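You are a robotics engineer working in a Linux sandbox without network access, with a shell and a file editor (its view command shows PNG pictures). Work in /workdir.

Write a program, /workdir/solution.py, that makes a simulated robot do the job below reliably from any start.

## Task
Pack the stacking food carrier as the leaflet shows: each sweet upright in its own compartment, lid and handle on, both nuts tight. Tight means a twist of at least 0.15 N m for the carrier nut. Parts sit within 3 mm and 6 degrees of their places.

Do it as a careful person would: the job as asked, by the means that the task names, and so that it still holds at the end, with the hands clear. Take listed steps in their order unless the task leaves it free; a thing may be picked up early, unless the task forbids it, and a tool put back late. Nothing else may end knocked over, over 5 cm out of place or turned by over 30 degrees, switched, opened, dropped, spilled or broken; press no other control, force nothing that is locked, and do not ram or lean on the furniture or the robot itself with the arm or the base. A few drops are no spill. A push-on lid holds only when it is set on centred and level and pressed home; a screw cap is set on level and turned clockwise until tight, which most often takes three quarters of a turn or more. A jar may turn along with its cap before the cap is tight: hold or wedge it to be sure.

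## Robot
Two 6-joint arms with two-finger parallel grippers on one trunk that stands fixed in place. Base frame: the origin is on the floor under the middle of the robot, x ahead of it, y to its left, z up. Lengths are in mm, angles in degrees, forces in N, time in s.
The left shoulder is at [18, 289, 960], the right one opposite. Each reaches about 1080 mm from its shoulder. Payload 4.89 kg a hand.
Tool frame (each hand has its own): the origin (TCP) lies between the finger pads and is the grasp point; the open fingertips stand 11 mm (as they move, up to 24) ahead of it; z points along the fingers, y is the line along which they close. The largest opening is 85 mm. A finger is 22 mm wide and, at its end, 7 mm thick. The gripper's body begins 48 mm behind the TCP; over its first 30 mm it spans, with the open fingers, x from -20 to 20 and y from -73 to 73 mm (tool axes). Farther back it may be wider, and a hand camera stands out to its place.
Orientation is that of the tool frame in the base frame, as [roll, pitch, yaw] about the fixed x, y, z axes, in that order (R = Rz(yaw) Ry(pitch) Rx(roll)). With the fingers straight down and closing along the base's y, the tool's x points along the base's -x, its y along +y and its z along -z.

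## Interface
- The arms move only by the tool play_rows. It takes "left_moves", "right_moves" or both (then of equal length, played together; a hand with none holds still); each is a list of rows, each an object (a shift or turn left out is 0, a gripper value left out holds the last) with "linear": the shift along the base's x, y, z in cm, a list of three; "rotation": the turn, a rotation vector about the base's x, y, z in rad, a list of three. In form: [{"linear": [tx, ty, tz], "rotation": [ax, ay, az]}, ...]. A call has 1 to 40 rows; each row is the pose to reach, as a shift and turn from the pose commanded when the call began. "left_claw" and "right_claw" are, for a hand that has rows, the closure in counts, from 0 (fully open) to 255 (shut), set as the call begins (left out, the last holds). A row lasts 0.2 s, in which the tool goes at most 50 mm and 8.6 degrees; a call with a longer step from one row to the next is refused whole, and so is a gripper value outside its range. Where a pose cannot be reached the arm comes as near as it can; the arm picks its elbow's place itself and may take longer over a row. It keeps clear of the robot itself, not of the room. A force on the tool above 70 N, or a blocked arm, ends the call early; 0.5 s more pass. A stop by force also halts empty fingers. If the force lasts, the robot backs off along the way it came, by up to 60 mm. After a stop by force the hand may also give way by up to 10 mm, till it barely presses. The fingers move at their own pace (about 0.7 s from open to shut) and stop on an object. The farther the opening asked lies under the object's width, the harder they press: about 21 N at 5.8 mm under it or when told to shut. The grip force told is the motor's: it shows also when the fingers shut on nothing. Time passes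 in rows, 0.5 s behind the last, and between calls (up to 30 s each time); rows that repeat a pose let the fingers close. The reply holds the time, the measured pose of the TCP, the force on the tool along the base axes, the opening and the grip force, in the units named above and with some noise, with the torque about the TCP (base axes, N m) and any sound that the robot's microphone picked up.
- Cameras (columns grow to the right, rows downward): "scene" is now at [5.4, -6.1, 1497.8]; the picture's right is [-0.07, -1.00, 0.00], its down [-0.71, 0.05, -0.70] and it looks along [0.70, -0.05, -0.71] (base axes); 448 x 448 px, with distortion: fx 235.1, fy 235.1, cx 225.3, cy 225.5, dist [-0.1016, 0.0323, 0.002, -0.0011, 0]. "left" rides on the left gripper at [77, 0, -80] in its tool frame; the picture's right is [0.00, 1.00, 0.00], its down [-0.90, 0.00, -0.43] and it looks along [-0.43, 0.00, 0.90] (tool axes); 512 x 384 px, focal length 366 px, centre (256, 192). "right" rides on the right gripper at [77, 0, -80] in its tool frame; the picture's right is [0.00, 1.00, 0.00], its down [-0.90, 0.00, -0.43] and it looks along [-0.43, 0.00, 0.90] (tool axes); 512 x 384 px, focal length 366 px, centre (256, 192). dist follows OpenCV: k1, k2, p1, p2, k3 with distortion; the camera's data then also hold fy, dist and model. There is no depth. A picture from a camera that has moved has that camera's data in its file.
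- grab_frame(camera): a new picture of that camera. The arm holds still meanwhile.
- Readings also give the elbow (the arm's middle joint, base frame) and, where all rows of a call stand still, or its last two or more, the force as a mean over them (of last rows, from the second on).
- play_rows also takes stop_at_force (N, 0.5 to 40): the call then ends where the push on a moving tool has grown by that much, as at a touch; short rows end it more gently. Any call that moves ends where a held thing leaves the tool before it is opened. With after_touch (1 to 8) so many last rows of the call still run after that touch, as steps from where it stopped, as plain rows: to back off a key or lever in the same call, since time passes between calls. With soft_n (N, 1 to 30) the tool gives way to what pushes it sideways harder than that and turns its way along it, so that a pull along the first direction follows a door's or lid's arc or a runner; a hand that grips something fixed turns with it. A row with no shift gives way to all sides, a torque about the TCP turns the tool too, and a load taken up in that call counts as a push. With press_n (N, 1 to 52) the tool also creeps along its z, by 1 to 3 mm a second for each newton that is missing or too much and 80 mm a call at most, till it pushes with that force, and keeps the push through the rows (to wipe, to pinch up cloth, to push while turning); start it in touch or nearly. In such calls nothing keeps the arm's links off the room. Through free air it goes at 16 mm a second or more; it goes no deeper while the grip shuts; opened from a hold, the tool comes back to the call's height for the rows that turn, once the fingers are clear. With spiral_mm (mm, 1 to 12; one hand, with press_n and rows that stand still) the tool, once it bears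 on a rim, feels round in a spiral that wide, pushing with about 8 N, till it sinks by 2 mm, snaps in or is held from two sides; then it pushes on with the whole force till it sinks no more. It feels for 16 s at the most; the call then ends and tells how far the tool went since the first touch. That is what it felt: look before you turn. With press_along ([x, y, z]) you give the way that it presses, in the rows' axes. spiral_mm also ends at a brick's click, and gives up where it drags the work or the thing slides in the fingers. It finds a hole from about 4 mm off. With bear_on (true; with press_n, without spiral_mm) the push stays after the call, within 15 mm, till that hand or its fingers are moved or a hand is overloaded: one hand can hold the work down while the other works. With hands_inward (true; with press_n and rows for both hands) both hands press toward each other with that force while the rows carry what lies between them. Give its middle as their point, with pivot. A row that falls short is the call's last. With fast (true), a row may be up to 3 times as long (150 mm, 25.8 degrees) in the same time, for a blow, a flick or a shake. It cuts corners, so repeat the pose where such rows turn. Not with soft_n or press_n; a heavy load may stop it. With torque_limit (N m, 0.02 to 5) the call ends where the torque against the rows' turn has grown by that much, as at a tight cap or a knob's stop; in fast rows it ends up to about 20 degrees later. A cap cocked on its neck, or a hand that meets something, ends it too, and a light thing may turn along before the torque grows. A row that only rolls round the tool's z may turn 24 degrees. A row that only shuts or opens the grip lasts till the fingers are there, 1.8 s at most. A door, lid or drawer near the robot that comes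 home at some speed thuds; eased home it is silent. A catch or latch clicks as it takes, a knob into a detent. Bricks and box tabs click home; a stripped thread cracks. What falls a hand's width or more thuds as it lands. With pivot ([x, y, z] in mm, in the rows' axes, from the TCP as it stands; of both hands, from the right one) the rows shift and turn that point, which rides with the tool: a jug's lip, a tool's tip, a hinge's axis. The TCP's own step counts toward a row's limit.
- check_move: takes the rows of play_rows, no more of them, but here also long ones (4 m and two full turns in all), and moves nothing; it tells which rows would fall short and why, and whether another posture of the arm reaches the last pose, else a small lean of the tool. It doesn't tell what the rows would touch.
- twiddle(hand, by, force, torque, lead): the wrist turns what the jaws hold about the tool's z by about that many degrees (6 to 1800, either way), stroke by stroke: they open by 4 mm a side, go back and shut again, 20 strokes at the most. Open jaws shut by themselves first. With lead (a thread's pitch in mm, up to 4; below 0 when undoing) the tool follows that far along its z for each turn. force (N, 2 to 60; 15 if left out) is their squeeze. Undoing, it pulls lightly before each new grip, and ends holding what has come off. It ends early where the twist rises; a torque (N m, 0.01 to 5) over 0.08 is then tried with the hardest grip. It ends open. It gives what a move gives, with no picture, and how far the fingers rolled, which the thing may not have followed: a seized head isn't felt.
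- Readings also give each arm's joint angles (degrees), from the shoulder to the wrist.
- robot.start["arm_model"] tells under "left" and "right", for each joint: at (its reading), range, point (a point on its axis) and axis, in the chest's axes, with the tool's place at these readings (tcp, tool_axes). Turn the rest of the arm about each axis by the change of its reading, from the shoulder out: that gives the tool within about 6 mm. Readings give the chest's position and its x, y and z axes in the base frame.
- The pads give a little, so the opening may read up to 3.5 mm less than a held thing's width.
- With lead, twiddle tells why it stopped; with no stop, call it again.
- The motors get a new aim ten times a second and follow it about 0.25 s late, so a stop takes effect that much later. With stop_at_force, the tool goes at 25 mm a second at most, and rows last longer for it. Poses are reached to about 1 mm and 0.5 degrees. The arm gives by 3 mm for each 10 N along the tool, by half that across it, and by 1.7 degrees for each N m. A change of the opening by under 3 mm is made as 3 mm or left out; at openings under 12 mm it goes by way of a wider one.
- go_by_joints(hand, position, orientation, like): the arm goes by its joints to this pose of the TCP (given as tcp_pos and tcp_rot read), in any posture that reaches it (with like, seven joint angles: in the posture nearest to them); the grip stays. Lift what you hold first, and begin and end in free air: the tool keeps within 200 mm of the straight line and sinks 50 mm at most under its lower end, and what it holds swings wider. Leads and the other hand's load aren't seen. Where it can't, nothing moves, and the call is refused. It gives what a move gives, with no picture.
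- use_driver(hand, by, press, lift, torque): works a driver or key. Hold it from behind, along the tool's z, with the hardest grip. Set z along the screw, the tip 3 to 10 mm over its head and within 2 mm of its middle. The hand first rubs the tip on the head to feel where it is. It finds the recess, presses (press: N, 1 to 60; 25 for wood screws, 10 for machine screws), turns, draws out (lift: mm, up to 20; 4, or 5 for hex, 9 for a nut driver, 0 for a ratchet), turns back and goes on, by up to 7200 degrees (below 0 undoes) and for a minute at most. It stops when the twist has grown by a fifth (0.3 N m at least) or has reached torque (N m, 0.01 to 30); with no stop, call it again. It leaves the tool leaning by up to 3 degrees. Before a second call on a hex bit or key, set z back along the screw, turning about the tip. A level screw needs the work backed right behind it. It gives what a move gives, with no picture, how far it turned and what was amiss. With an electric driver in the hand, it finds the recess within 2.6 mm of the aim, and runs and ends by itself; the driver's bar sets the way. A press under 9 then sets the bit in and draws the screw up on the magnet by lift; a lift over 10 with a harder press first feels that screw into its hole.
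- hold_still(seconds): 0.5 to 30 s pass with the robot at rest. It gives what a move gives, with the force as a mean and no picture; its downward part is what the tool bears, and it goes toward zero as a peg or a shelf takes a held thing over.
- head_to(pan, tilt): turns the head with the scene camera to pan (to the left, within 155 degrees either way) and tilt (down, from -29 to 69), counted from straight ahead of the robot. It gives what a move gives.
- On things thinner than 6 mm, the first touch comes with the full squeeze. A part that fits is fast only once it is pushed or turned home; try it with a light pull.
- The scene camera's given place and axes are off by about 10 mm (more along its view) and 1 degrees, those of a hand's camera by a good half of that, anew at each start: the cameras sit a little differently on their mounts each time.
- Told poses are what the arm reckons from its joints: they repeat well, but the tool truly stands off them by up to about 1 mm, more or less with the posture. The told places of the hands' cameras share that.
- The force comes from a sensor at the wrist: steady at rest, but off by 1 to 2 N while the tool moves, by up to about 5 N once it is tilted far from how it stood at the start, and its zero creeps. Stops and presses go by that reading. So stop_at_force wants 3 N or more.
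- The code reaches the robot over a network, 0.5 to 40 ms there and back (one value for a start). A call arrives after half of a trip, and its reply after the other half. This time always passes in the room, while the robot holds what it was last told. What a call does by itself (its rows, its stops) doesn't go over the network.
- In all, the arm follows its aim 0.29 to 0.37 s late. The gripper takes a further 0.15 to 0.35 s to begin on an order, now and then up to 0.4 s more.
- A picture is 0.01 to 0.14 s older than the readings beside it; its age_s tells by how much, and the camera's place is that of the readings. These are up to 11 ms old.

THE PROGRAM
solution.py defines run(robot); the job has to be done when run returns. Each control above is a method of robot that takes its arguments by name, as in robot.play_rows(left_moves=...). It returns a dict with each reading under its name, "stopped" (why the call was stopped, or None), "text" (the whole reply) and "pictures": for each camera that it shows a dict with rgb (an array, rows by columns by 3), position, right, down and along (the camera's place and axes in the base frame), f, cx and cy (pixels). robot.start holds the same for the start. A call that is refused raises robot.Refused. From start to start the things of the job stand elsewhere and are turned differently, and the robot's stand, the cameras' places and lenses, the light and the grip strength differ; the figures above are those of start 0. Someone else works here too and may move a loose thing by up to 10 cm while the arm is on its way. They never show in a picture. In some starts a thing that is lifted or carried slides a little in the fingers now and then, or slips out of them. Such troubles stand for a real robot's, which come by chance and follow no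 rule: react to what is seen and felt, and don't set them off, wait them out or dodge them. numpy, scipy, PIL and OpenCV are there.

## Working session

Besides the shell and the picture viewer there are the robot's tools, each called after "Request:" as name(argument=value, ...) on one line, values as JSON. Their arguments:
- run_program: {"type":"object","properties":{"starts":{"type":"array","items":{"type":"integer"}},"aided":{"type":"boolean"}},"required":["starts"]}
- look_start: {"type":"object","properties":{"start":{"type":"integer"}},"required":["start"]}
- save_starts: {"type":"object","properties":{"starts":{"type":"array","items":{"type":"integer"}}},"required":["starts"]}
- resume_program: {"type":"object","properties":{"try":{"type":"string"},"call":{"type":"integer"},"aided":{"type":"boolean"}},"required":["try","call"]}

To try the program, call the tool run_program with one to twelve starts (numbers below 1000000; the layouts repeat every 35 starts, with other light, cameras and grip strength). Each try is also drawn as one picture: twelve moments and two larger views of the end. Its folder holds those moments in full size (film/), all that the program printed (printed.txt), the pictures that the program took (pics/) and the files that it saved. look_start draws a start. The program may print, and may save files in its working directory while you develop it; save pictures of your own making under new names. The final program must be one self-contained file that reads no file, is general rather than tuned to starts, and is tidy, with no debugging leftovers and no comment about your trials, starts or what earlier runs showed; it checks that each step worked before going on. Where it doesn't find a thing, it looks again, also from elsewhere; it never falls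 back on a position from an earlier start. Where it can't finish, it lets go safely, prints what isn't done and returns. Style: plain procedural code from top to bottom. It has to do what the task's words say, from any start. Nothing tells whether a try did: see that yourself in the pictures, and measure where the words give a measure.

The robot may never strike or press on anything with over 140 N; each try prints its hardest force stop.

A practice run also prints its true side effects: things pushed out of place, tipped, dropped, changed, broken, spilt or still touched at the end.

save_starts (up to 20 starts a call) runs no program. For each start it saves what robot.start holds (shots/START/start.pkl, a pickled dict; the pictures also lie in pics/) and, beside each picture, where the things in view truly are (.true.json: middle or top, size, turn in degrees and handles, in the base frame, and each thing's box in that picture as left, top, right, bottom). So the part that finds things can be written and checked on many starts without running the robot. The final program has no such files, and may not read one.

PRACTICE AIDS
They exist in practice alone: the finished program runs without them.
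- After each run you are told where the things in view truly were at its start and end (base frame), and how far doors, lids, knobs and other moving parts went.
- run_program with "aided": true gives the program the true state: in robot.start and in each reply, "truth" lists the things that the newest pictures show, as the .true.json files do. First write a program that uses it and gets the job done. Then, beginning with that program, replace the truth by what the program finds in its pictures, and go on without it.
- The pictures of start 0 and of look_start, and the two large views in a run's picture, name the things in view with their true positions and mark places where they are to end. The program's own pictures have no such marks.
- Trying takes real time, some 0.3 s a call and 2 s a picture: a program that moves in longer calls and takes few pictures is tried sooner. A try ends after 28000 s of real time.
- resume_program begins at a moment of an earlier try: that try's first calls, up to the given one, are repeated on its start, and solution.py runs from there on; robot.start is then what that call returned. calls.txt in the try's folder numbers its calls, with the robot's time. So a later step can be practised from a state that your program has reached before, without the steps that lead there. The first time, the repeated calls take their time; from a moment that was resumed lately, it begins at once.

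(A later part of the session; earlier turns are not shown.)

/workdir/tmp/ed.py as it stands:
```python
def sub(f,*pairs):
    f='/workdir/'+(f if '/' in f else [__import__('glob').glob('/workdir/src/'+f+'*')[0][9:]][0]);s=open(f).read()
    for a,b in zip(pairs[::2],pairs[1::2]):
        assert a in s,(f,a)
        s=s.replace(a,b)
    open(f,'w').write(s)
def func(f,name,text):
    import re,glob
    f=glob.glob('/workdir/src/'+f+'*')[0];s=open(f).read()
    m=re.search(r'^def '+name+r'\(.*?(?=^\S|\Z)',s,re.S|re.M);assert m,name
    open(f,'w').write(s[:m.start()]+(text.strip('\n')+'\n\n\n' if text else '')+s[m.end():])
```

View /workdir/tmp/b.png

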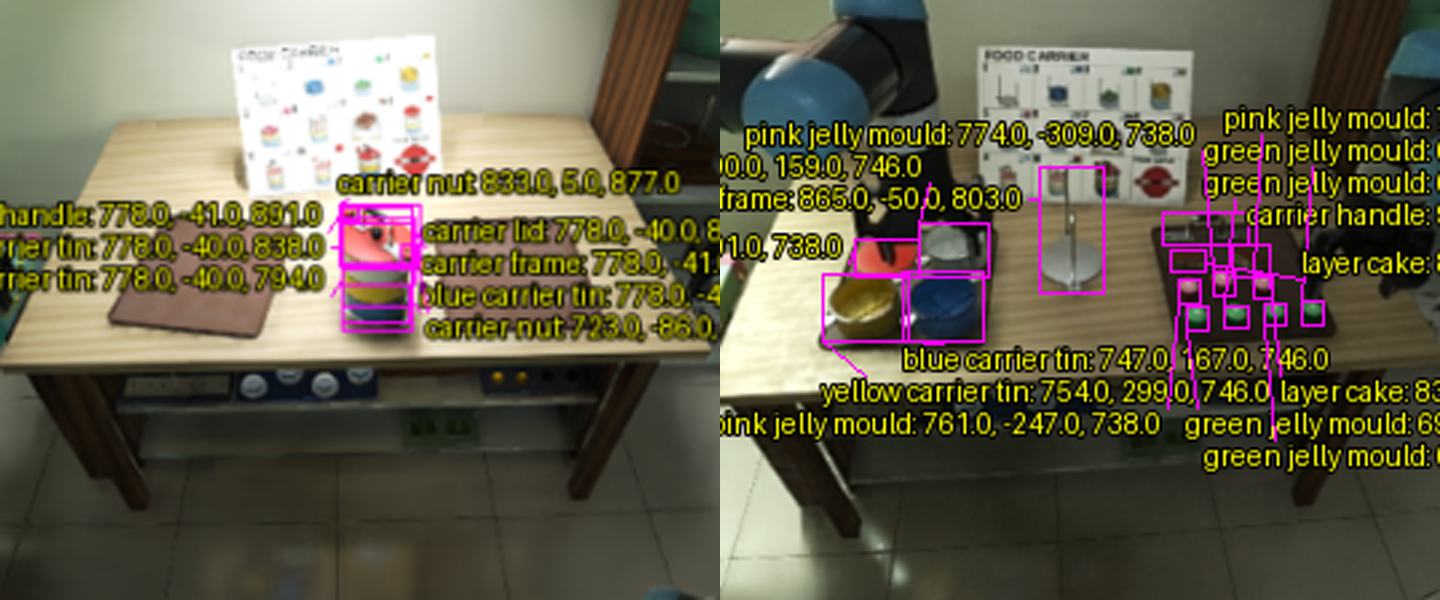

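```bash
cd /workdir && cat tmp/x_leaf.py; grep -l -i "leaf" tmp/*.py runs/0[01]*/printed.txt; grep -l "x_leaf\|leaflet view" -r runs/*/solution.py | head -3; for d in runs/0[01]*; do if grep -q "$(sed -n 3p tmp/x_leaf.py | cut -c1-40 | sed 's/[][]/./g')" $d/solution.py; then echo $d; ls $d $d/pics | head -50 | tr '\n' ' '; fi; done; ls -lt tmp | sed -n 1,80p | awk '{print $8,$9}' | tr '\n' ' '
```

```text
def run(robot):
    start = robot.start
    state.update(robot=robot, reply=start, mount={}, loose=[], packed=[], table=TABLE_GUESS, surveys=0)
    state["shoulder"] = {hand: np.add(start["chest position"], start["arm_model"][hand]["point"][0]) for hand in HANDS}
    park("left")
    n = turn(UP * -7) @ np.array([np.cos(np.radians(17)), 0, -np.sin(np.radians(17))]); r = heading(-97); u = np.cross(r, n)
    def at(a, b, d):
        p = tool_pose(np.array([1141, -94, 853.]) + a * r + b * u - d * n, -7, 73 - 25.5)
        return shifted(p, -p[:3, :3] @ CAMERA_AT)
    move("right", shifted(at(47, 75, 230), UP * 60), at(47, 75, 230), rest=2); o = robot.grab_frame(camera="right")
    print([t for t in o["truth"] if "leaf" in t["name"]])
    for a, b in ((47, 75), (47, 10)):
        move("right", at(a, b, 160), step=5, stop_at_force=4, rest=2); look("right")
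tmp/e2.py
tmp/x_leaf.py
runs/013_start0/printed.txt
runs/011_start0
runs/011_start0: calls.txt film film.png log.txt printed.txt solution.py state_104.pkl state_119.pkl state_135.pkl state_156.pkl state_173.pkl state_188.pkl state_205.pkl state_220.pkl state_241.pkl state_36.pkl state_73.pkl state_89.pkl view_102.pkl view_106.pkl view_108.pkl view_11.pkl view_113.pkl view_117.pkl view_121.pkl view_123.pkl view_128.pkl view_133.pkl view_138.pkl view_14.pkl view_140.pkl view_142.pkl view_147.pkl view_150.pkl view_154.pkl view_159.pkl view_16.pkl view_161.pkl view_166.pkl view_171.pkl view_175.pkl view_177.pkl view_18.pkl view_182.pkl view_186.pkl view_190.pkl view_192.pkl view_197.pkl view_20.pkl runs/012_start0
runs/012_start0: calls.txt film film.png log.txt printed.txt solution.py state_241.pkl state_259.pkl state_276.pkl state_295.pkl view_244.pkl view_246.pkl view_251.pkl view_257.pkl view_261.pkl view_263.pkl view_268.pkl view_274.pkl view_279.pkl view_281.pkl view_283.pkl view_288.pkl view_293.pkl view_298.pkl view_300.pkl view_302.pkl view_307.pkl view_310.pkl runs/013_start0
runs/013_start0: calls.txt film film.png printed.txt solution.py view_3.pkl view_5.pkl view_7.pkl runs/014_start0
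runs/014_start0: calls.txt film film.png log.txt printed.txt solution.py view_38.pkl view_40.pkl runs/015_start0
runs/015_start0: calls.txt film film.png log.txt printed.txt solution.py view_248.pkl view_250.pkl view_255.pkl view_257.pkl view_263.pkl view_268.pkl view_270.pkl view_275.pkl view_277.pkl view_284.pkl view_286.pkl view_292.pkl runs/016_start0
runs/016_start0: calls.txt film film.png log.txt printed.txt solution.py state_241.pkl state_259.pkl state_274.pkl state_294.pkl state_315.pkl state_329.pkl view_244.pkl view_246.pkl view_251.pkl view_257.pkl view_261.pkl view_263.pkl view_268.pkl view_272.pkl view_277.pkl view_279.pkl view_281.pkl view_286.pkl view_292.pkl view_297.pkl view_299.pkl view_301.pkl view_306.pkl view_309.pkl view_313.pkl view_317.pkl view_319.pkl view_321.pkl view_326.pkl view_328.pkl view_330.pkl view_332.pkl runs/017_start0
runs/017_start0: calls.txt film film.png log.txt printed.txt solution.py state_241.pkl state_258.pkl state_273.pkl state_291.pkl state_312.pkl state_326.pkl view_244.pkl view_246.pkl view_251.pkl view_256.pkl view_260.pkl view_262.pkl view_267.pkl view_271.pkl view_276.pkl view_278.pkl view_280.pkl view_285.pkl view_289.pkl view_294.pkl view_296.pkl view_298.pkl view_303.pkl view_306.pkl view_310.pkl view_314.pkl view_316.pkl view_318.pkl view_323.pkl view_325.pkl view_328.pkl view_330.pkl view_335.pkl view_340.pkl view_345.pkl view_350.pkl view_355.pkl view_360.pkl view_365.pkl view_370.pkl view_375.pkl view_380.pkl view_383.pkl runs/018_start0
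runs/018_start0: calls.txt film film.png log.txt printed.txt solution.py state_241.pkl state_258.pkl state_273.pkl state_291.pkl state_312.pkl state_326.pkl view_244.pkl view_246.pkl view_251.pkl view_256.pkl view_260.pkl view_262.pkl view_267.pkl view_271.pkl view_276.pkl view_278.pkl view_280.pkl view_285.pkl view_289.pkl view_294.pkl view_296.pkl view_298.pkl view_303.pkl view_306.pkl view_310.pkl view_314.pkl view_316.pkl view_318.pkl view_323.pkl view_325.pkl view_328.pkl view_330.pkl view_335.pkl view_340.pkl view_345.pkl view_350.pkl view_355.pkl view_360.pkl view_365.pkl view_370.pkl view_373.pkl view_375.pkl view_377.pkl runs/019_start0
runs/019_start0: calls.txt film film.png log.txt printed.txt solution.py state_241.pkl state_264.pkl state_280.pkl state_302.pkl state_326.pkl state_344.pkl state_361.pkl state_398.pkl state_572.pkl view_244.pkl view_246.pkl view_248.pkl view_254.pkl view_262.pkl view_264.pkl view_266.pkl view_271.pkl view_278.pkl view_280.pkl view_283.pkl view_285.pkl view_287.pkl view_292.pkl view_300.pkl view_302.pkl view_305.pkl view_307.pkl view_309.pkl view_316.pkl view_324.pkl view_326.pkl view_328.pkl view_333.pkl view_342.pkl view_344.pkl view_346.pkl view_351.pkl view_359.pkl view_361.pkl view_363.pkl view_400.pkl view_402.pkl view_404.pkl   10:20 b.png 10:20 check034.png 10:20 a.png 10:19 check.py 09:33 k2.py 09:32 k1.py 09:30 dent.py 09:30 rec2.py 09:22 x10.py 09:21 rec.py 09:10 x9.py 08:38 final.py 08:38 dev.py 08:35 x8.py 08:01 x7.py 07:23 x6.py 07:23 e.py 07:10 x5.py 07:10 off.py 07:09 h10.py 07:09 h9.py 06:23 x3.py 06:22 h8.py 06:22 h7.py 06:21 h6.py 06:21 h5.py 06:20 h4.py 06:00 x4.py 05:59 h3.py 05:17 h2.py 05:16 h1.py 04:36 t5.py 04:36 e5.py 04:35 t4.py 04:35 e4.py 04:34 t3.py 04:34 t2.py 04:33 t1.py 04:32 tr.py 04:01 e3.py 03:56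 x_nut2.py 03:44 state_398.pkl 03:26 x_nut.py 03:26 state_241.pkl 03:26 e2.py 03:12 e1.py 02:53 ed.py 02:49 x_cake.py 02:41 x_probe.py 02:39 x_leaf.py 02:22 v.py 01:59 c.png 01:57 collect.py 01:44 m3.py 01:44 corr0.pkl 01:44 m2.py 01:44 m1.py 01:44 meas.py 01:40 lib0.py 01:38 sheet.py 01:36 m2.png 01:36 m1.png 01:36 m0.png 01:36 mont.py grep: runs/002_start1/solution.py: No such file or directory
ls: cannot access 'runs/011_start0/pics': No such file or directory
ls: cannot access 'runs/012_start0/pics': No such file or directory
ls: cannot access 'runs/013_start0/pics': No such file or directory
ls: cannot access 'runs/014_start0/pics': No such file or directory
ls: cannot access 'runs/015_start0/pics': No such file or directory
ls: cannot access 'runs/016_start0/pics': No such file or directory
ls: cannot access 'runs/017_start0/pics': No such file or directory
ls: cannot access 'runs/018_start0/pics': No such file or directory
ls: cannot access 'runs/019_start0/pics': No such file or directory
```

```bash
cd /workdir && cat tmp/e2.py | cut -c1-200; python - <<'E'
import pickle,cv2,numpy as np
ims=[]
for r,n in (('013',5),('014',38),('014',40)):
    s=pickle.load(open(f'runs/{r}_start0/view_{n}.pkl','rb'));ims.append(np.asarray(s['picture']['rgb'],np.uint8)[::-1,::-1,::-1])
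cv2.imwrite('tmp/b.png',np.hstack(ims))
E
```

```text
exec(open('/workdir/tmp/ed.py').read())
sub('10','''TIN_SEAT, TIER, LID_SEAT, HANDLE_SEAT = 8.4, 44.0, 38.0, 144.0
''','''TIN_SEAT, TIER, LID_SEAT, HANDLE_SEAT = 8.4, 44.0, 38.0, 144.2
THREAD, PITCH, TIGHT = 6.7, 1.0, 0.3

# The leaflet's steps: each part with its place on the frame or, for sweets and the lid, in the top tin.
QUARTERS = [(x, y, TIN_FLOOR) for x in (22.6, -22.6) for y in (22.6, -22.6)]
STEPS = ([("blue tin", (0, 0, TIN_SEAT))] + [("green jelly", place) for place in QUARTERS]
         + [("yellow tin", (0, 0, TIN_SEAT + TIER))] + [("pink jelly", place) for place in QUARTERS]
         + [("white tin", (0, 0, TIN_SEAT + 2 * TIER))] + [("cake", (0, y, TIN_FLOOR)) for y in (20.0, -20.0)]
         + [("lid", (0, 0, LID_SEAT)), ("handle", (0, 0, HANDLE_SEAT))]
         + [("nut", (x, 0, HANDLE_SEAT + PLATE_TOP + THREAD)) for x in (ROD_X, -ROD_X)])
''')
sub('20','SMALL = (','THREADED = ("tin", "handle", "nut")\nSMALL = (')
func('50','sight_carrier','''
def seat_of(step):
    name, place = STEPS[step]
    return (frame() if kind_of(name) in THREADED else last_packed("tin"))["pose"] @ make_pose(place)


def forget(thing):
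    for group in ("loose", "packed"):
        state[group] = [other for other in state[group] if other is not thing]


def is_seated(views, thing):
    kind, seat = kind_of(thing["name"]), shifted(seat_of(thing["step"]), -UP * thing.get("sunk", 0))
    pose = find_near(views, thing["name"], seat, 6, 0.4 if kind == "handle" else 0.55, 3)
    if pose is None:
        log("not seen", thing["name"], support(views, OUTLINES[kind], seat))
        return False
    log("seated", thing["name"], show(seen_from(seat, pose)), support(views, OUTLINES[kind], pose))
    thing["pose"] = at_height(pose, seat[2, 3])
    return apart(pose, seat) < 2.6 and abs(pose[2, 3] - seat[2, 3]) < 3 and abs(yaw_of(seen_from(seat, pose))) < 5


def carrier_views(hand):
    """Close pictures of the carrier's top from both sides."""
    top = last_packed("frame", "tin", "lid")
    target = apply(top["pose"], UP * {"frame": 30, "tin": TIN_HEIGHT, "lid": 12}[kind_of(top["name"])])
    across = wrap(yaw_of(frame()["pose"]) + 90 - posture(hand, tool_pose(target, 0))[1], 180)
    swings = [across, across - np.copysign(min(180, 150 + abs(across)), across)]
    swings.sort(key=lambda swing: abs(swing - posture(hand, tool(hand))[2]))
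    return look_at(hand, target, [(max(TABLE + 290 - target[2], 180), swing, -5) for swing in swings])


def follow_carrier(top, pose):
    carry = at_height(pose, top["pose"][2, 3]) @ np.linalg.inv(top["pose"])
    for thing in state["packed"]:
        thing["pose"] = carry @ thing["pose"]


def sight_carrier(hand, fresh=None):
    """Finds the carrier anew, and strikes off the packed parts that aren't in their places; fresh was just brought."""
    views = carrier_views(hand)
    if fresh is last_packed("frame", "tin", "lid") and not is_seated(views, fresh):
        forget(fresh)
    top = last_packed("frame", "tin", "lid")
    pose = find_near(views, top["name"], top["pose"], 8, 0.5, 3)
    require(pose is not None, "the carrier isn't where it was")
    follow_carrier(top, pose)
    upper = [thing for thing in state["packed"] if thing["step"] > top["step"]]
    if kind_of(top["name"]) == "tin":
        top["pose"] = fit(views, LUGS, top["pose"], [2, 2, 0, 0, 0, 2])
        frame()["pose"] = at_height(top["pose"], TABLE)
    if not (top["name"] == "lid" and upper):
        bare = 30 if top is frame() else apply(top["pose"], SOLIDS[kind_of(top["name"])][0])[2] - TABLE + 4
        frame()["pose"] = fit(views, rods(bare), frame()["pose"], [1, 1, 0, 0, 0, 1], (2.5, 2, 2, 1.5, 1.5))
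        log("carrier", hand, top["name"], show(pose), "frame", show(frame()["pose"]), support(views, OUTLINES[kind_of(top["name"])], pose), support(views, rods(bare), frame()["pose"]))
    for thing in upper:
        if not is_seated(views, thing):
            forget(thing)
    state["sighted"] = hand
''')
func('60','take','''
def take(hand, thing, pose):
    """Grips a thing at this tool pose, after a last look at it. Gives its pose in the tool's frame."""
    name, kind = thing["name"], kind_of(thing["name"])
    grip, wide = seen_from(thing["pose"], pose), OPENINGS[kind][0]
    make_way(hand)
    above = shifted(pose, UP * (50 if pose[2, 3] > TABLE + 120 else 75))
    outlook = shifted(above, -30 * heading(yaw_of(pose)))
    if kind not in SMALL or clearance(outlook, wide, obstacles()) < 8:
        outlook = above
    require(not travel(hand, drawn_in(hand, outlook), rest=1, opening=wide), "the hand met something on its way")
    view = look(hand)
    found = find_near([view], name, thing["pose"], 10)
    require(found is not None, f"the {name} isn't where it was")
    log("take", hand, name, show(thing["pose"]), show(found), support([view], OUTLINES[kind], found))
    thing["pose"] = at_height(found, thing["pose"][2, 3])
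    pose = thing["pose"] @ grip
    near = shifted(pose, UP * (45 if kind == "frame" else 25))
    move(hand, at_height(pose, above[2, 3]), near, rest=1)
    settle(hand, near)
    require(not move(hand, pose, step=4, stop_at_force=5), f"the fingers met something at the {name}")
    set_grip(hand, OPENINGS[kind][1])
    log("grip", reading(hand, "gripper_width"), reading(hand, "gripper_force"), show(tool(hand)))
    require(holds(hand, kind), f"the fingers missed the {name}")
    held = seen_from(tool(hand), thing["pose"])
    held[1, 3] = np.linalg.inv(grip)[1, 3]
    return held
''')
sub('60','''    state["loose"] = [other for other in state["loose"] if other is not thing]
    state["packed"] = [thing]
''','''    forget(thing)
    state["packed"] = [{**thing, "step": -1}]
''')
s=open('/workdir/src/60_work.py').read()
s=s[:s.index('def in_hand(')]+'''def in_hand(view, name, held):
    """The pose in the tool's frame at which the view shows the held part."""
    kind = kind_of(name)
    pads = make_pose(UP * 14)
    views = [{**view, "camera": seen_from(view["tool"] @ pads, view["camera"])}]
    outline, reaches = moved(OUTLINES[kind], seen_from(pads, held)), (5, 4, 3, 2, 2, 2)
    firm = fit(views, outline, np.eye(4), [1, 0.5, 0.3, 1, 1, 0.5], reaches)
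    slides = [fit(views, outline, nudged(np.eye(4), np.array([0, 0, down, 0, swing, 0.0])), [1, 0.5, 3, 2, 3, 0.5], reaches)
              for down in (0, 3, 6, 9) for swing in (-20, -10, -4, 0, 4, 10, 20)]
    slid = max(slides, key=lambda pose: support(views, outline, pose, 0.3) - tilt_of(pose) / 300)
    log("in hand", firm[:3, 3], turn_between(np.eye(4), firm), support(views, outline, firm, 0.3), slid[:3, 3], turn_between(np.eye(4), slid), support(views, outline, slid, 0.3))
    if support(views, outline, slid, 0.3) < support(views, outline, firm, 0.3) + 0.05 and np.linalg.norm(firm[:3, 3]) < 1.2:
        slid = firm
    require(support(views, outline, slid, 0.3) > 0.35, f"the {name} doesn't sit in the fingers")
    return pads @ slid @ seen_from(pads, held)


def nearest_step(hand, goal, held):
    """Of the poses round goal that the arm's steps allow, the one that brings both holes nearest to the rods."""
    now, holes = tool(hand), apply(held, block((-ROD_X, ROD_X), [0], [LUG_BOTTOM]))
    change = np.r_[np.round(goal[:3, 3] - now[:3, 3]), np.round(2 * turn_between(now, goal)) / 2]
    poses = [nudged(now, change + [x, y, 0, 0, 0, yaw]) for x, y, yaw in block((-1, 0, 1), (-1, 0, 1), (-0.5, 0, 0.5))]
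    return min(poses, key=lambda pose: np.linalg.norm((apply(pose, holes) - apply(goal, holes))[:, :2], axis=1).max())


def hover(hand, thing, seat):
    """Brings the held thing over its seat, and sees how it sits in the fingers. Gives the tool pose that seats it."""
    above = at_height(seat, headroom()) @ np.linalg.inv(thing["held"])
    aside = drawn_in(hand, shifted(above, 30 * heading(yaw_of(above))))
    travel(hand, aside, above[2, 3] - headroom(), rest=1)
    require(holds(hand, kind_of(thing["name"])), f"the {thing['name']} slipped out")
    thing["held"] = in_hand(look(hand), thing["name"], thing["held"])
    return seat @ np.linalg.inv(thing["held"])


def thread_on(hand, thing, seat):
    """Starts the held part on the rods. Where it meets their tips, it lifts off and tries a little to the side."""
    kind = kind_of(thing["name"])
    tips = TABLE + ROD_TOP - (LUG_BOTTOM if kind == "tin" else 0) - seat[2, 3]
    hops = sorted((hop for hop in block(range(-2, 3), range(-2, 3), [0]) if hop.sum() % 2 == 0), key=np.linalg.norm)
    for hop in hops[:1] + hops[:9]:
        goal = shifted(hover(hand, thing, seat), hop)
        above = shifted(goal, UP * (tips + 4))
        move(hand, at_height(goal, tool(hand)[2, 3]), above, step=20, rest=1)
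        settle(hand, above if kind == "nut" else nearest_step(hand, above, thing["held"]))
        log("over", hop, (tool(hand) @ thing["held"] - above @ thing["held"])[:3, 3], turn_between(above, tool(hand)))
        stopped = move(hand, shifted(tool(hand), -UP * 11), step=2, stop_at_force=4)
        log("entry", stopped, (tool(hand) - goal)[:3, 3], reading(hand, "force"))
        if not stopped:
            return at_height(tool(hand), goal[2, 3])
    raise RuntimeError(f"the {thing['name']} doesn't go on the rods")


def set_down(hand, thing, seat, threaded=False):
    """Carries the held thing to its seat, lowers it till it touches there, and lets it go."""
    name, kind = thing["name"], kind_of(thing["name"])
    if threaded:
        goal = thread_on(hand, thing, seat)
    else:
        goal = hover(hand, thing, seat)
        above = drawn_in(hand, at_height(goal, tool(hand)[2, 3]))
        move(hand, above, rest=1)
        settle(hand, above)
    stopped = move(hand, at_height(goal, min(goal[2, 3] + 6, tool(hand)[2, 3])), step=5, stop_at_force=8 if threaded else 5)
    log("down", stopped, (tool(hand) - goal)[:3, 3], reading(hand, "force"))
    if not stopped:
        stopped = move(hand, shifted(goal, -UP * (0.5 if kind == "cake" else 5)), step=1, stop_at_force=3)
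    log("seat", stopped, (tool(hand) - goal)[:3, 3], reading(hand, "force"))
    require(abs(tool(hand)[2, 3] - goal[2, 3]) < 3.5, f"the {name} didn't come down on its place")
    state["load"] = None
    thing["pose"] = seat
    let_go(hand, kind)


def free_hands():
    """Puts a held part back where it stood, and takes both hands up out of the way."""
    if state["load"]:
        hand, thing = state["load"]
        state["load"] = None
        if holds(hand, kind_of(thing["name"])):
            set_down(hand, thing, thing["pose"])
    for hand in HANDS:
        set_grip(hand, min(reading(hand, "gripper_width") + 8, 85))
        move(hand, at_height(tool(hand), max(tool(hand)[2, 3], headroom() + 25)))


def pack(step):
    """Brings one part to its place, and looks whether it is there."""
    name, seat = STEPS[step][0], seat_of(step)
    things = [thing for thing in state["loose"] if thing["name"] == name]
    require(things, f"no {name} was found")
    thing = min(things, key=lambda thing: apart(thing["pose"], seat))
    plans = [(plan(hand, thing, seat, TABLE + ROD_TOP + 10 - seat[2, 3]), hand) for hand in state["mount"]]
    (cost, pick, place), hand = min(plans, key=lambda one: one[0][0] + 2 * (one[1] != nearest_hand(thing["pose"][:3, 3])))
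    log("plan", name, hand, cost, show(pick), show(place))
    require(cost < 20, f"no hand can bring the {name}")
    spin = make_pose([0, 0, 0], yaw_of(seen_from(seat, place)) - yaw_of(seen_from(thing["pose"], pick)))
    if state["sighted"] != hand:
        sight_carrier(hand)
        require(next_step() == step, "a part has left its place")
    thing["held"] = take(hand, thing, pick)
    state.update(load=(hand, thing), sighted=None)
    set_down(hand, thing, seat_of(step) @ spin, kind_of(name) in THREADED)
    forget(thing)
    thing.update(pose=seat_of(step), step=step)
    state["packed"].append(thing)
    if step == 0:
        for each in HANDS:
            recalibrate(each, thing)
    sight_carrier(hand, thing)
    require(next_step() > step, f"the {name} or a part beside it isn't in its place")


def next_step():
    return min(set(range(len(STEPS) + 1)) - {thing["step"] for thing in state["packed"]})


# ---------------------------------------------------------------- tightening

def roll(hand, angle, pace, sink=0.0, **options):
    """Rolls the downward tool clockwise, pace degrees a row."""
    count = int(np.ceil(abs(angle) / pace))
    rows = [{"linear": [0, 0, -sink * share / 10], "rotation": [0, 0, -np.radians(angle * share)]}
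            for share in np.arange(1, count + 1) / count]
    return call("play_rows", **{f"{hand}_moves": rows}, **options)


def stroke(hand, nut, angle, pace, opening, limit):
    """Turns the nut by angle at most, from a new grip if the wrist needs one. Tells if the twist grew by limit."""
    twist = posture(hand, tool(hand))[2]
    if twist - min(angle, 100) < -155:
        set_grip(hand, 33)
        roll(hand, twist - 155, 23)
        twist = posture(hand, tool(hand))[2]
    set_grip(hand, opening)
    require(holds(hand, "nut"), "the fingers lost the nut")
    angle = min(angle, twist + 155)
    height = (shifted(seat_of(nut["step"]), -UP * (nut["sunk"] + PITCH * angle / 360)) @ np.linalg.inv(nut["held"]))[2, 3]
    stopped = roll(hand, angle, pace, round(tool(hand)[2, 3] - height), torque_limit=limit)
    nut["sunk"] += PITCH * (twist - posture(hand, tool(hand))[2]) / 360
    log("stroke", angle, stopped, nut["sunk"], show(tool(hand)), reading(hand, "force"), reading(hand, "wrist_torque"), reading(hand, "gripper_force"))
    return "torque" in (stopped or "")


def screw_down(nut, depth):
    """Turns a nut till it has sunk by depth or is tight."""
    hand = max(state["mount"], key=lambda hand: posture(hand, tool_pose(nut["pose"][:3, 3], 0))[0])
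    if state["sighted"] != hand:
        sight_carrier(hand)
        require(next_step() == len(STEPS), "a part has left its place")
    poses = [nut["pose"] @ make_pose([0, 0, 0], spin) @ GRIPS["nut"][0][1] for spin in range(0, 360, 15)]
    pose = min(poses, key=lambda pose: strain(hand, pose, pose[2, 3], OPENINGS["nut"][0], obstacles(nut)))
    nut.update(held=take(hand, nut, pose), sunk=nut.get("sunk", 0.0), tight=False)
    state["sighted"] = None
    for _ in range(14):
        left = 360 * (depth - nut["sunk"]) / PITCH
        if left < 20 or nut["tight"]:
            break
        if stroke(hand, nut, left, 23, 23, 0.1):
            nut["tight"] = experiment(hand, nut) or stroke(hand, nut, 70, 2, 0, TIGHT)
    let_go(hand, "nut")


def tighten():
    """Runs both nuts down before either bears, as one alone would lever the handle up, and tightens them in turn."""
    first, second = [thing for thing in state["packed"] if thing["name"] == "nut"]
    for nut, depth in ((first, THREAD - 1), (second, THREAD + 2), (first, THREAD + 2), (second, THREAD + 2)):
        checkpoint()
        screw_down(nut, depth)


def run(robot):
    start = robot.start
    state.update(robot=robot, reply=start, mount={}, loose=[], packed=[], offset={hand: np.zeros(3) for hand in HANDS},
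                 surveys=0, load=None, sighted=None)
    state["shoulder"] = {hand: np.add(start["chest position"], start["arm_model"][hand]["point"][0]) for hand in HANDS}
    resumed = restore()
    for attempt in range(TRIES):
        try:
            if attempt:
                free_hands()
            if attempt or not resumed:
                survey()
            if not state["packed"]:
                bring_frame()
            while next_step() < len(STEPS):
                checkpoint()
                pack(next_step())
            tighten()
            break
        except (RuntimeError, robot.Refused) as trouble:
            print(f"Trouble: {trouble}.")
            log("TROUBLE", trouble)
    for hand in HANDS:
        park(hand)
'''
open('/workdir/src/60_work.py','w').write(s)
sub('tmp/dev.py','_run = run','TRIES = globals().get("TRIES", 5)\nif "experiment" not in globals(): experiment = lambda *a: None\n_run = run')
import pickle
st=pickle.load(open('/workdir/tmp/state_241.pkl','rb'))
for i,t in enumerate(st['packed']): t['step']=i-1
pickle.dump(st,open('/workdir/tmp/state_241.pkl','wb'))
```

View /workdir/tmp/b.png

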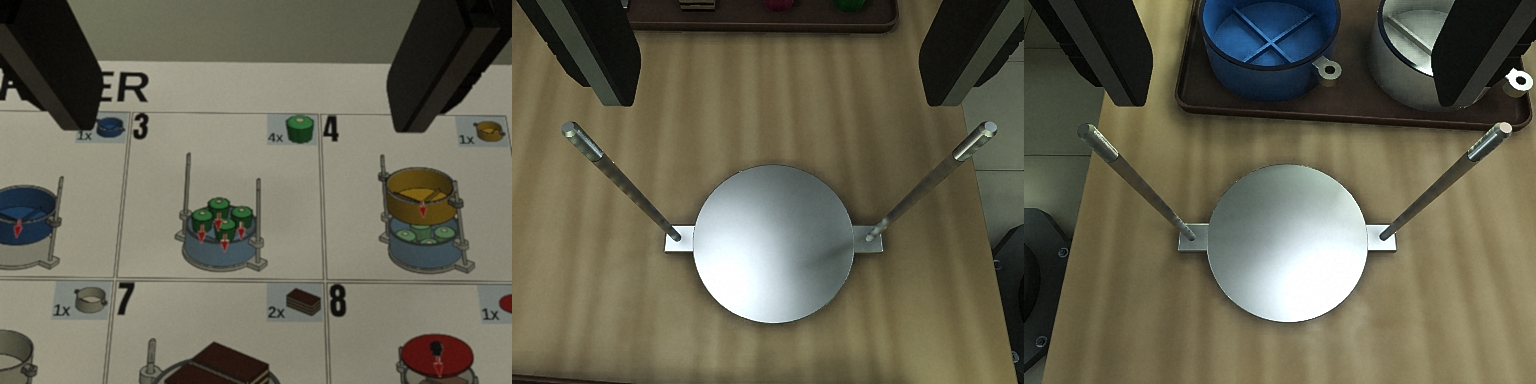

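```bash
cd /workdir && cmp solution.py final_034.py && echo same && wc solution.py && python -m py_compile solution.py && grep -n -i -E "truth|open\(|pickle|\.save|imwrite|np\.load|trial|start [0-9]|debug" solution.py; sed -n 1,420p solution.py
```

```text
same
 1248  7535 58191 solution.py
"""Packs the stacking food carrier in the order of its leaflet.

Lengths are in mm and angles in degrees. A pose is a 4 x 4 matrix in the base
frame; the origin of a thing lies under its middle, at its foot.
"""
import cv2
import numpy as np
from scipy.optimize import least_squares
from scipy.spatial.transform import Rotation

HANDS = ("left", "right")
UP = np.array([0.0, 0.0, 1.0])

# The robot.
CAMERA_AT = np.array([77.0, 0.0, -80.0])
CLEAR_SIGHT = np.array([-0.33, 0.0, 0.944])
WRIST_BACK, WRIST_LINK, WRIST_SIDE, ARM_LENGTH = 242.0, 100.0, 134.0, 815.0

# The parts. Each hand's readings are offset so that the table, as that hand sees it, lies at this height.
TABLE, TRAY_FLOOR = 720.0, 4.0
ROD_X, ROD_TOP, FRAME_FLOOR = 71.0, 166.0, 6.0
TIN_HEIGHT, TIN_WALL, TIN_FLOOR, LUG_TOP, LUG_BOTTOM = 44.0, 55.2, 3.8, 39.0, 31.0
PLATE_TOP, BAR_HEIGHT, NUT_HEIGHT = 5.0, 47.5, 14.0
TIN_SEAT, TIER, LID_SEAT, HANDLE_SEAT = 8.4, 44.0, 38.0, 145.0
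THREAD, PITCH = 5.9, 1.0

# The leaflet's steps: each part with its place on the frame or, for sweets and the lid, in the top tin.
QUARTERS = [(x, y, TIN_FLOOR) for x in (22.6, -22.6) for y in (22.6, -22.6)]
STEPS = ([("blue tin", (0, 0, TIN_SEAT))] + [("green jelly", place) for place in QUARTERS]
         + [("yellow tin", (0, 0, TIN_SEAT + TIER))] + [("pink jelly", place) for place in QUARTERS]
         + [("white tin", (0, 0, TIN_SEAT + 2 * TIER))] + [("cake", (0, y, TIN_FLOOR)) for y in (19.2, -19.2)]
         + [("lid", (0, 0, LID_SEAT)), ("handle", (0, 0, HANDLE_SEAT))]
         + [("nut", (x, 0, HANDLE_SEAT + PLATE_TOP + THREAD)) for x in (ROD_X, -ROD_X)])

# How often the job is taken up again after some trouble.
TRIES = 12

state = {}


# ---------------------------------------------------------------- poses

def turn(vector):
    return Rotation.from_rotvec(np.array(vector, float), degrees=True).as_matrix()


def turn_between(start, end):
    return Rotation.from_matrix(end[:3, :3] @ start[:3, :3].T).as_rotvec(degrees=True)


def make_pose(position, yaw=0.0):
    pose = np.eye(4)
    pose[:3, :3] = turn(UP * yaw)
    pose[:3, 3] = position
    return pose


def tool_pose(position, yaw, lean=0.0):
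    """Fingers down and camera looking along yaw; a lean swings the fingers that way too."""
    pose = make_pose(position, yaw)
    pose[:3, :3] = pose[:3, :3] @ turn([0, 180 - lean, 0])
    return pose


def shifted(pose, shift):
    return make_pose(shift) @ pose


def at_height(pose, z):
    return shifted(pose, UP * (z - pose[2, 3]))


def apply(pose, points):
    return np.asarray(points, float) @ pose[:3, :3].T + pose[:3, 3]


def seen_from(base, pose):
    return np.linalg.inv(base) @ pose


def wrap(angle, period=360.0):
    return (angle + period / 2) % period - period / 2


def heading(yaw):
    return turn(UP * yaw)[:, 0]


def bearing(vector):
    return np.degrees(np.arctan2(vector[1], vector[0]))


def yaw_of(pose):
    return wrap(bearing(pose[:3, 1]) - 90)


def apart(one, other):
    return np.linalg.norm(one[:2, 3] - other[:2, 3])


# ---------------------------------------------------------------- shapes
# An outline has one row for each point of an edge: its place, the direction of the edge,
# the signed radius if it is the flank of a round bar, and the side that it shows from, if only from one.

def ring(x, z, radius, count, first=0.0, last=360.0):
    angle = np.radians(first + (np.arange(count) + 0.5) / count * (last - first))
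    cos, sin, zero = np.cos(angle), np.sin(angle), np.zeros(count)
    return np.column_stack([x + radius * cos, radius * sin, zero + z, -sin, cos] + [zero] * 5)


def line(start, end, count, radius=0.0, side=(0, 0, 0)):
    span = np.subtract(end, start)
    points = start + np.outer(np.arange(1, count + 1) / (count + 1), span)
    return np.column_stack([points, np.tile([*(span / np.linalg.norm(span)), radius, *side], (count, 1))])


def bar(start, end, radius, count):
    return np.vstack([line(start, end, count, radius), line(start, end, count, -radius)])


def chain(corners, z, spacing):
    return np.vstack([line((*a, z), (*b, z), int(np.linalg.norm(np.subtract(a, b)) / spacing))
                      for a, b in zip(corners, corners[1:])])


def moved(outline, pose):
    axes = pose[:3, :3].T
    return np.hstack([apply(pose, outline[:, :3]), outline[:, 3:6] @ axes, outline[:, 6:7], outline[:, 7:] @ axes])


def both_ends(*edges):
    half = np.vstack(edges)
    return np.vstack([half, moved(half, make_pose([0, 0, 0], 180))])


def block(xs, ys, zs):
    return np.array([[x, y, z] for x in xs for y in ys for z in zs], float)


def drum(x, radius, bottom, top):
    return np.vstack([ring(x, z, radius, 24)[:, :3] for z in (bottom, top)])


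def rods(bottom):
    count = int(min((ROD_TOP - bottom) / 1.5, 30))
    return both_ends(bar((ROD_X, 0, bottom), (ROD_X, 0, ROD_TOP - 1), 2.9, count))


HAND_BLOCKS = [block((-18, 18), (-70, 70), (-48, -100)), block((-56, 38), (-38, 38), (-82, -240)),
               block((38, 98), (-18, 18), (-80, -116))]
LUGS = both_ends(ring(ROD_X, LUG_TOP, 9, 20, -130, 130), ring(ROD_X, LUG_TOP, 3.85, 14))
OUTLINES = {
    "tin": np.vstack([ring(0, TIN_HEIGHT, 57.2, 70), ring(0, TIN_HEIGHT, 53.7, 70), LUGS]),
    "frame": np.vstack([both_ends(ring(0, FRAME_FLOOR, 60, 36, 12, 168),
                                  chain([(60, -10), (81, -10), (81, 10), (60, 10)], FRAME_FLOOR, 3)),
                        rods(10)[::2]]),
    "lid": np.vstack([ring(0, 9.6, 58.25, 80), ring(0, 26, 9.7, 20)]),
    "handle": np.vstack([both_ends(chain([(25, -11), (82, -11), (82, 11), (25, 11), (25, -11)], PLATE_TOP, 3),
                                   ring(ROD_X, PLATE_TOP, 3.85, 14), bar((32, 0, 8), (32, 0, 36), 4.2, 6)),
                         bar((-20, 0, BAR_HEIGHT), (20, 0, BAR_HEIGHT), 7, 10)]),
    "jelly": np.vstack([ring(0, 29, 5.05, 30), ring(0, 25, 17.3, 30)]),
    "cake": both_ends(line((-30, 16, 25), (30, 16, 25), 24, side=(0, -1, 0)),
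                      line((30, -16, 25), (30, 16, 25), 13, side=(-1, 0, 0)),
                      line((-30, 16, 21.4), (30, 16, 21.4), 24, side=(0, 1, 0)),
                      line((30, -16, 21.4), (30, 16, 21.4), 13, side=(1, 0, 0))),
    "nut": np.vstack([ring(0, NUT_HEIGHT, 13.2, 36), ring(0, NUT_HEIGHT, 3.05, 16)]),
    "tray": both_ends(chain([(-130, -149), (130, -149)], 11, 6), chain([(136.5, -142), (136.5, 142)], 11, 6)),
}
BULKS = {"tin": [drum(0, 54, 15, 30)],
         "handle": [block(range(-32, 33, 8), (-7, 7), (BAR_HEIGHT - 3, BAR_HEIGHT + 4)),
                    block((-36, 36), (-4, 4), (15, 25, 35, 45))]}
SOLIDS = {kind: np.vstack([outline[:, :3], *BULKS.get(kind, [])]) for kind, outline in OUTLINES.items()}
TIERS = {"frame": 30, "tin": TIN_HEIGHT, "lid": 12}
THREADED = ("tin", "handle", "nut")
SWEETS = ("jelly", "cake")
SMALL = ("jelly", "cake", "nut")
ROUND = ("lid", "jelly", "nut")
RADIUS = {"tin": 57, "frame": 60, "lid": 58, "handle": 11, "jelly": 18, "cake": 16, "nut": 13, "tray": 137}

# Each part's kind, number and colour: the limits of its hue and of its saturation.
PARTS = {"tray": ("tray", 2, None),
         "blue tin": ("tin", 1, (180, 260, 0.25, 1)),
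         "yellow tin": ("tin", 1, (30, 72, 0.5, 1)),
         "lid": ("lid", 1, (342, 380, 0.25, 1)),
         "white tin": ("tin", 1, (0, 360, 0, 0.42)),
         "frame": ("frame", 1, None),
         "handle": ("handle", 1, None),
         "green jelly": ("jelly", 4, (85, 185, 0.15, 1)),
         "pink jelly": ("jelly", 4, (295, 366, 0.1, 0.7)),
         "nut": ("nut", 2, (340, 380, 0.3, 1)),
         "cake": ("cake", 2, (352, 392, 0.05, 1))}

# For each kind the openings to come down, to grip and to let go, and the width of what is held.
OPENINGS = {"tin": (24, 0, 14, 3), "frame": (34, 0, 30, 6), "lid": (44, 0, 34, 20), "handle": (40, 0, 30, 14),
            "jelly": (50, 30, 39, 35.5), "nut": (38, 0, 34, 26), "cake": (70, 55, 64, 56)}

# The grips of each kind: a cost, and the tool's pose in the thing's frame.
GRIPS = {
    "tin": [(abs(angle - 70) / 20, tool_pose(TIN_WALL * heading(side * angle) + UP * 48, side * (angle + 90)))
            for side in (1, -1) for angle in (70, 80)],
    "frame": [(abs(lean) / 20, tool_pose([ROD_X, 0, 150], yaw, lean)) for yaw in (90, -90) for lean in (0, 10, 20, 30)],
    "lid": [(lean / 10, tool_pose([min(4 - lean / 5, 0), 0, min(39 + lean / 5, 43)], 0, lean))
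            for lean in range(0, 41, 10)],
    "handle": [(abs(lean) / 10, tool_pose([-9 - lean / 4, 0, 60], 0, lean)) for lean in range(-10, 41, 10)],
    "jelly": [(abs(lean) / 40 + abs(x) / 10, tool_pose([x - lean / 4, 0, 37], 0, lean))
              for lean in (0, 10, -10, 20) for x in (0, 2, -2)],
    "cake": [(abs(y) / 10 + lean / 10 + (rise / 4) ** 2, tool_pose([0, y - lean / 4, 27 + rise], 90, lean))
             for rise in (0, 4, 8) for y in (0, 3, -3) for lean in (0, 10)],
    "nut": [((8 - depth) / 3 + lean, tool_pose([-lean / 3, 0, NUT_HEIGHT + 24.2 - depth], 0, lean))
            for depth in (8, 6, 4) for lean in (0, 15)],
}
TURNING_GRIP = tool_pose([0, 0, NUT_HEIGHT + 14.5], 0)


# ---------------------------------------------------------------- seeing

def tip_ahead(opening):
    """How far the fingertips stand ahead of the TCP."""
    return np.interp(opening, [0, 25, 38, 50, 62, 74, 85], [24.4, 24.2, 23.2, 21.6, 19.2, 15.7, 11.2])


def finger_blocks(opening):
    """The corners of the parts of both fingers, in the tool frame."""
    inner, tip = opening / 2, tip_ahead(opening)
    finger = [block((-11, 11), (inner, inner + 7), (tip, tip - 38)),
              block((-8, 8), (inner + 7, inner + 12.5), (tip - 5.5, tip - 38)),
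              block((-14, 14), (inner, inner + 30), (tip - 39, tip - 65))]
    return finger + [part * [1, -1, 1] for part in finger]


def project(view, points):
    local = (points - view["camera"][:3, 3]) @ view["camera"][:3, :3]
    return local[..., :2] / np.maximum(local[..., 2:], 5.0) * view["f"] + view["centre"]


def sample(image, pixels):
    pixels = np.clip(pixels, -50, 2000).astype(np.float32)
    grid = pixels if pixels.ndim == 3 else pixels[None]
    values = cv2.remap(image, grid[..., 0], grid[..., 1], cv2.INTER_LINEAR)
    return values if pixels.ndim == 3 else values[0]


def without(view, pose, bodies, margin=5):
    """The same view, but blind where these convex bodies are."""
    free = view["free"].copy()
    for body in bodies:
        hull = cv2.convexHull(project(view, apply(pose, body)).round().astype(np.int32))
        cv2.fillConvexPoly(free, hull, 0.0)
        cv2.polylines(free, [hull], True, 0.0, 2 * margin)
    return {**view, "free": free}


def mounted(view, mount, margin):
    """The view with its camera's true seat, and with the fingers blanked out."""
    free = np.zeros(view["rgb"].shape[:2], np.float32)
    free[4:-4, 4:-4] = 1
    world = make_pose(state["offset"][view["hand"]])
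    view = {**view, "camera": world @ view["told"] @ mount, "tool": world @ view["told tool"], "free": free}
    return without(view, view["tool"], finger_blocks(view["opening"]), margin)


def make_view(hand, picture, tcp, opening):
    told = make_pose(picture["position"])
    axes = np.column_stack([picture["right"], picture["down"], picture["along"]])
    told[:3, :3] = Rotation.from_matrix(axes).as_matrix()
    rgb = cv2.GaussianBlur(np.asarray(picture["rgb"], np.float32), (0, 0), 0.7)
    return {"hand": hand, "rgb": rgb, "grain": edge_field(rgb), "told": told, "told tool": tcp, "opening": opening,
            "f": picture["f"], "centre": np.array([picture["cx"], picture["cy"]]) - 0.5}


def vivid(rgb):
    return 2.5 * rgb - 1.5 * rgb.mean(-1, keepdims=True)


def edge_field(rgb):
    """At each pixel the doubled direction across the edge, near unit length on a clear one."""
    dx, dy = (cv2.Scharr(vivid(rgb), -1, *order, scale=1 / 32) for order in ((1, 0), (0, 1)))
    xx, yy, xy = (dx * dx).sum(2), (dy * dy).sum(2), (dx * dy).sum(2)
    return np.dstack([xx - yy, 2 * xy]) / (xx + yy + 25)[..., None]


def doubled(across):
    return np.column_stack([across[:, 0] ** 2 - across[:, 1] ** 2, 2 * across[:, 0] * across[:, 1]])


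def trace(view, outline, pose):
    """An outline's points in the room and in the picture, and the picture's directions across it."""
    points, along, radius, side = np.hsplit(moved(outline, pose), [3, 6, 7])
    rays = points - view["camera"][:3, 3]
    flank = np.cross(along, rays)
    points = points + flank / (np.linalg.norm(flank, axis=1, keepdims=True) + 1e-9) * radius
    pixels = project(view, points)
    across = (project(view, points + 0.1 * along) - pixels)[:, ::-1] * [1, -1]
    across /= np.linalg.norm(across, axis=1, keepdims=True) + 1e-9
    visible = (sample(view["free"], pixels) > 0.99) & ((side * rays).sum(1) <= 0)
    return points[visible], pixels[visible], across[visible]


def support(views, outline, pose, least=0.5):
    """How well edges bear an outline out: 0 for none, near 1 for all. Unseen points under least count as none."""
    total, count = 0.0, 0
    for view in views:
        _, pixels, across = trace(view, outline, pose)
        if len(pixels):
            total += (sample(view["grain"], pixels) * doubled(across)).sum()
            count += len(pixels)
    return total / max(count, least * len(outline))


def tinted(rgb, colour):
    first, last, palest, deepest = colour
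    hue, saturation, _ = cv2.split(cv2.cvtColor(rgb, cv2.COLOR_RGB2HSV))
    return ((hue - first) % 360 <= last - first) & (saturation >= palest) & (saturation <= deepest)


def search(views, name, centre, span, yaws, count):
    """Slides an upright part's outline over plan views round centre, and gives the poses where it matches best."""
    kind, _, colour = PARTS[name]
    flat = OUTLINES[kind][OUTLINES[kind][:, 6] == 0]
    size = np.hypot(flat[:, 0], flat[:, 1]).max()
    pixel = np.mean([np.linalg.norm(view["camera"][:3, 3] - centre) / view["f"] for view in views])
    cell = max(0.8, size / 55, span / 170, 1.3 * pixel)
    pad, half = int(size / cell) + 2, int(span / cell) + 1
    steps = np.arange(-half - pad, half + pad + 1) * cell
    grid = np.dstack([*np.meshgrid(steps, steps), np.zeros((len(steps),) * 2)]) + centre
    scores = np.zeros((len(yaws), 2 * half + 1, 2 * half + 1), np.float32)
    for height in np.unique(flat[:, 2]):
        edges, field, tint, seen = flat[flat[:, 2] == height], 0, 0, 0.5
        for view in views:
            pixels = project(view, grid + UP * height)
            free, rgb = sample(view["free"], pixels), sample(view["rgb"], pixels)
            field, seen = field + edge_field(rgb) * free[..., None], seen + free
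            tint = tint + free * (tinted(rgb, colour) if colour else 1)
        field = cv2.GaussianBlur(field / seen[..., None], (0, 0), 0.8)
        for score, yaw in zip(scores, yaws):
            spin, stamp = turn(UP * yaw)[:2, :2], np.zeros((2 * pad + 1, 2 * pad + 1, 2), np.float32)
            column, row = (np.round(edges[:, :2] @ spin.T / cell).astype(int) + pad).T
            np.add.at(stamp, (row, column), -doubled(edges[:, 3:5] @ spin.T))
            score += cv2.matchTemplate(field, stamp, cv2.TM_CCORR)
    patch = (int(1.5 * RADIUS[kind] / cell),) * 2
    tint = cv2.blur(tint, patch) / cv2.blur(seen, patch)
    best, poses = scores.max(0) * np.minimum(tint[pad:-pad, pad:-pad] / 0.2, 1), []
    while len(poses) < count and best.max() > 0.08 * len(flat):
        row, column = np.unravel_index(best.argmax(), best.shape)
        if tint[row + pad, column + pad] > 0.1:
            poses.append(make_pose(grid[row + pad, column + pad], yaws[scores[:, row, column].argmax()]))
        cv2.circle(best, (int(column), int(row)), int(5 / cell) + 1, -1.0, -1)
    return poses


def edge_misses(view, outline, pose, reach):
    """For the points with an edge within reach pixels: place, miss, its change for each mm of shift, and weight."""
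    points, pixels, across = trace(view, outline, pose)
    if not len(points):
        return points, np.zeros(0), points, np.zeros(0)
    offsets = np.arange(-reach - 1, reach + 1.01, 0.5)
    probes = pixels[:, None] + offsets[:, None] * across[:, None]
    along = across[:, None, ::-1] * [1, -1]
    colours = sum(sample(view["rgb"], probes + side * along) for side in (-0.8, 0, 0.8)) / 3
    slope = np.linalg.norm(vivid(colours[:, 2:] - colours[:, :-2]), axis=2)
    before, here, after, offsets = slope[:, :-2], slope[:, 1:-1], slope[:, 2:], offsets[2:-2]
    merit = (here >= before) * (here >= after) * np.sqrt(here) * np.exp(-(offsets / reach) ** 2)
    pick = np.arange(len(points)), merit.argmax(1)
    before, here, after = before[pick], here[pick], after[pick]
    miss = offsets[pick[1]] + 0.25 * (after - before) / np.maximum(2 * here - before - after, 1e-3)
    weight = (merit[pick] > 0) * here ** 2 / (here ** 2 + 150) / (1 + (miss / (0.25 * reach)) ** 2)
    axes, lens = view["camera"][:3, :3], view["camera"][:3, 3]
    gain = np.column_stack([view["f"] * across, -((pixels - view["centre"]) * across).sum(1)]) @ axes.T
    return points, miss, gain / ((points - lens) @ axes[:, 2])[:, None], np.sqrt(weight)


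def pose_gain(points, gain, origin):
    return np.hstack([gain, np.radians(np.cross(points - origin, gain))])


def nudged(pose, change):
    pose = shifted(pose, change[:3])
    pose[:3, :3] = turn(change[3:]) @ pose[:3, :3]
    return pose


def fit(views, outline, guess, slack, reaches=(4, 3, 2, 2, 1.5, 1.5), start=0.0):
    """Draws an outline on to the edges. slack is how far each shift and turn may be off the guess."""
    change, stiffness = np.zeros(6) + start, np.diag(1 / np.maximum(slack, 1e-3))
    for reach in reaches:
        pose = nudged(guess, change)
        rows, wanted = [stiffness], [-stiffness @ change]
        for view in views:
            points, miss, gain, weight = edge_misses(view, outline, pose, reach)
            rows.append(pose_gain(points, gain, pose[:3, 3]) * weight[:, None])
            wanted.append(miss * weight)
        change += np.linalg.lstsq(np.vstack(rows), np.concatenate(wanted), rcond=None)[0]
    return nudged(guess, change)


def best_fit(views, outline, guess, slack, scatter, tries):
    """The likeliest of several fits, begun round the guess and round the best so far."""
    def change(pose):
        return np.r_[pose[:3, 3] - guess[:3, 3], turn_between(guess, pose)]

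    def merit(pose):
        return support(views, outline, pose, 0.3) - min(0.3, 0.003 * np.sum((change(pose) / np.maximum(slack, 1)) ** 2))

    chance, best = np.random.default_rng(0), fit(views, outline, guess, slack)
    for number in range(tries):
        start = chance.normal(size=6) * scatter
        start = change(best) + start / 2 if number % 3 == 2 else start
        pose = fit(views, outline, guess, slack, (6, 4, 3, 2, 2, 1.5) if number % 2 else (2, 1.5, 1.5), start)
        if merit(pose) > merit(best) + 0.02:
            best = fit(views, outline, guess, slack, (1.5, 1.5, 1.5), change(pose))
    return best


# ---------------------------------------------------------------- finding

def kind_of(name):
    return PARTS[name][0]


def upright_fit(views, name, guess, height_slack, tries=0):
```

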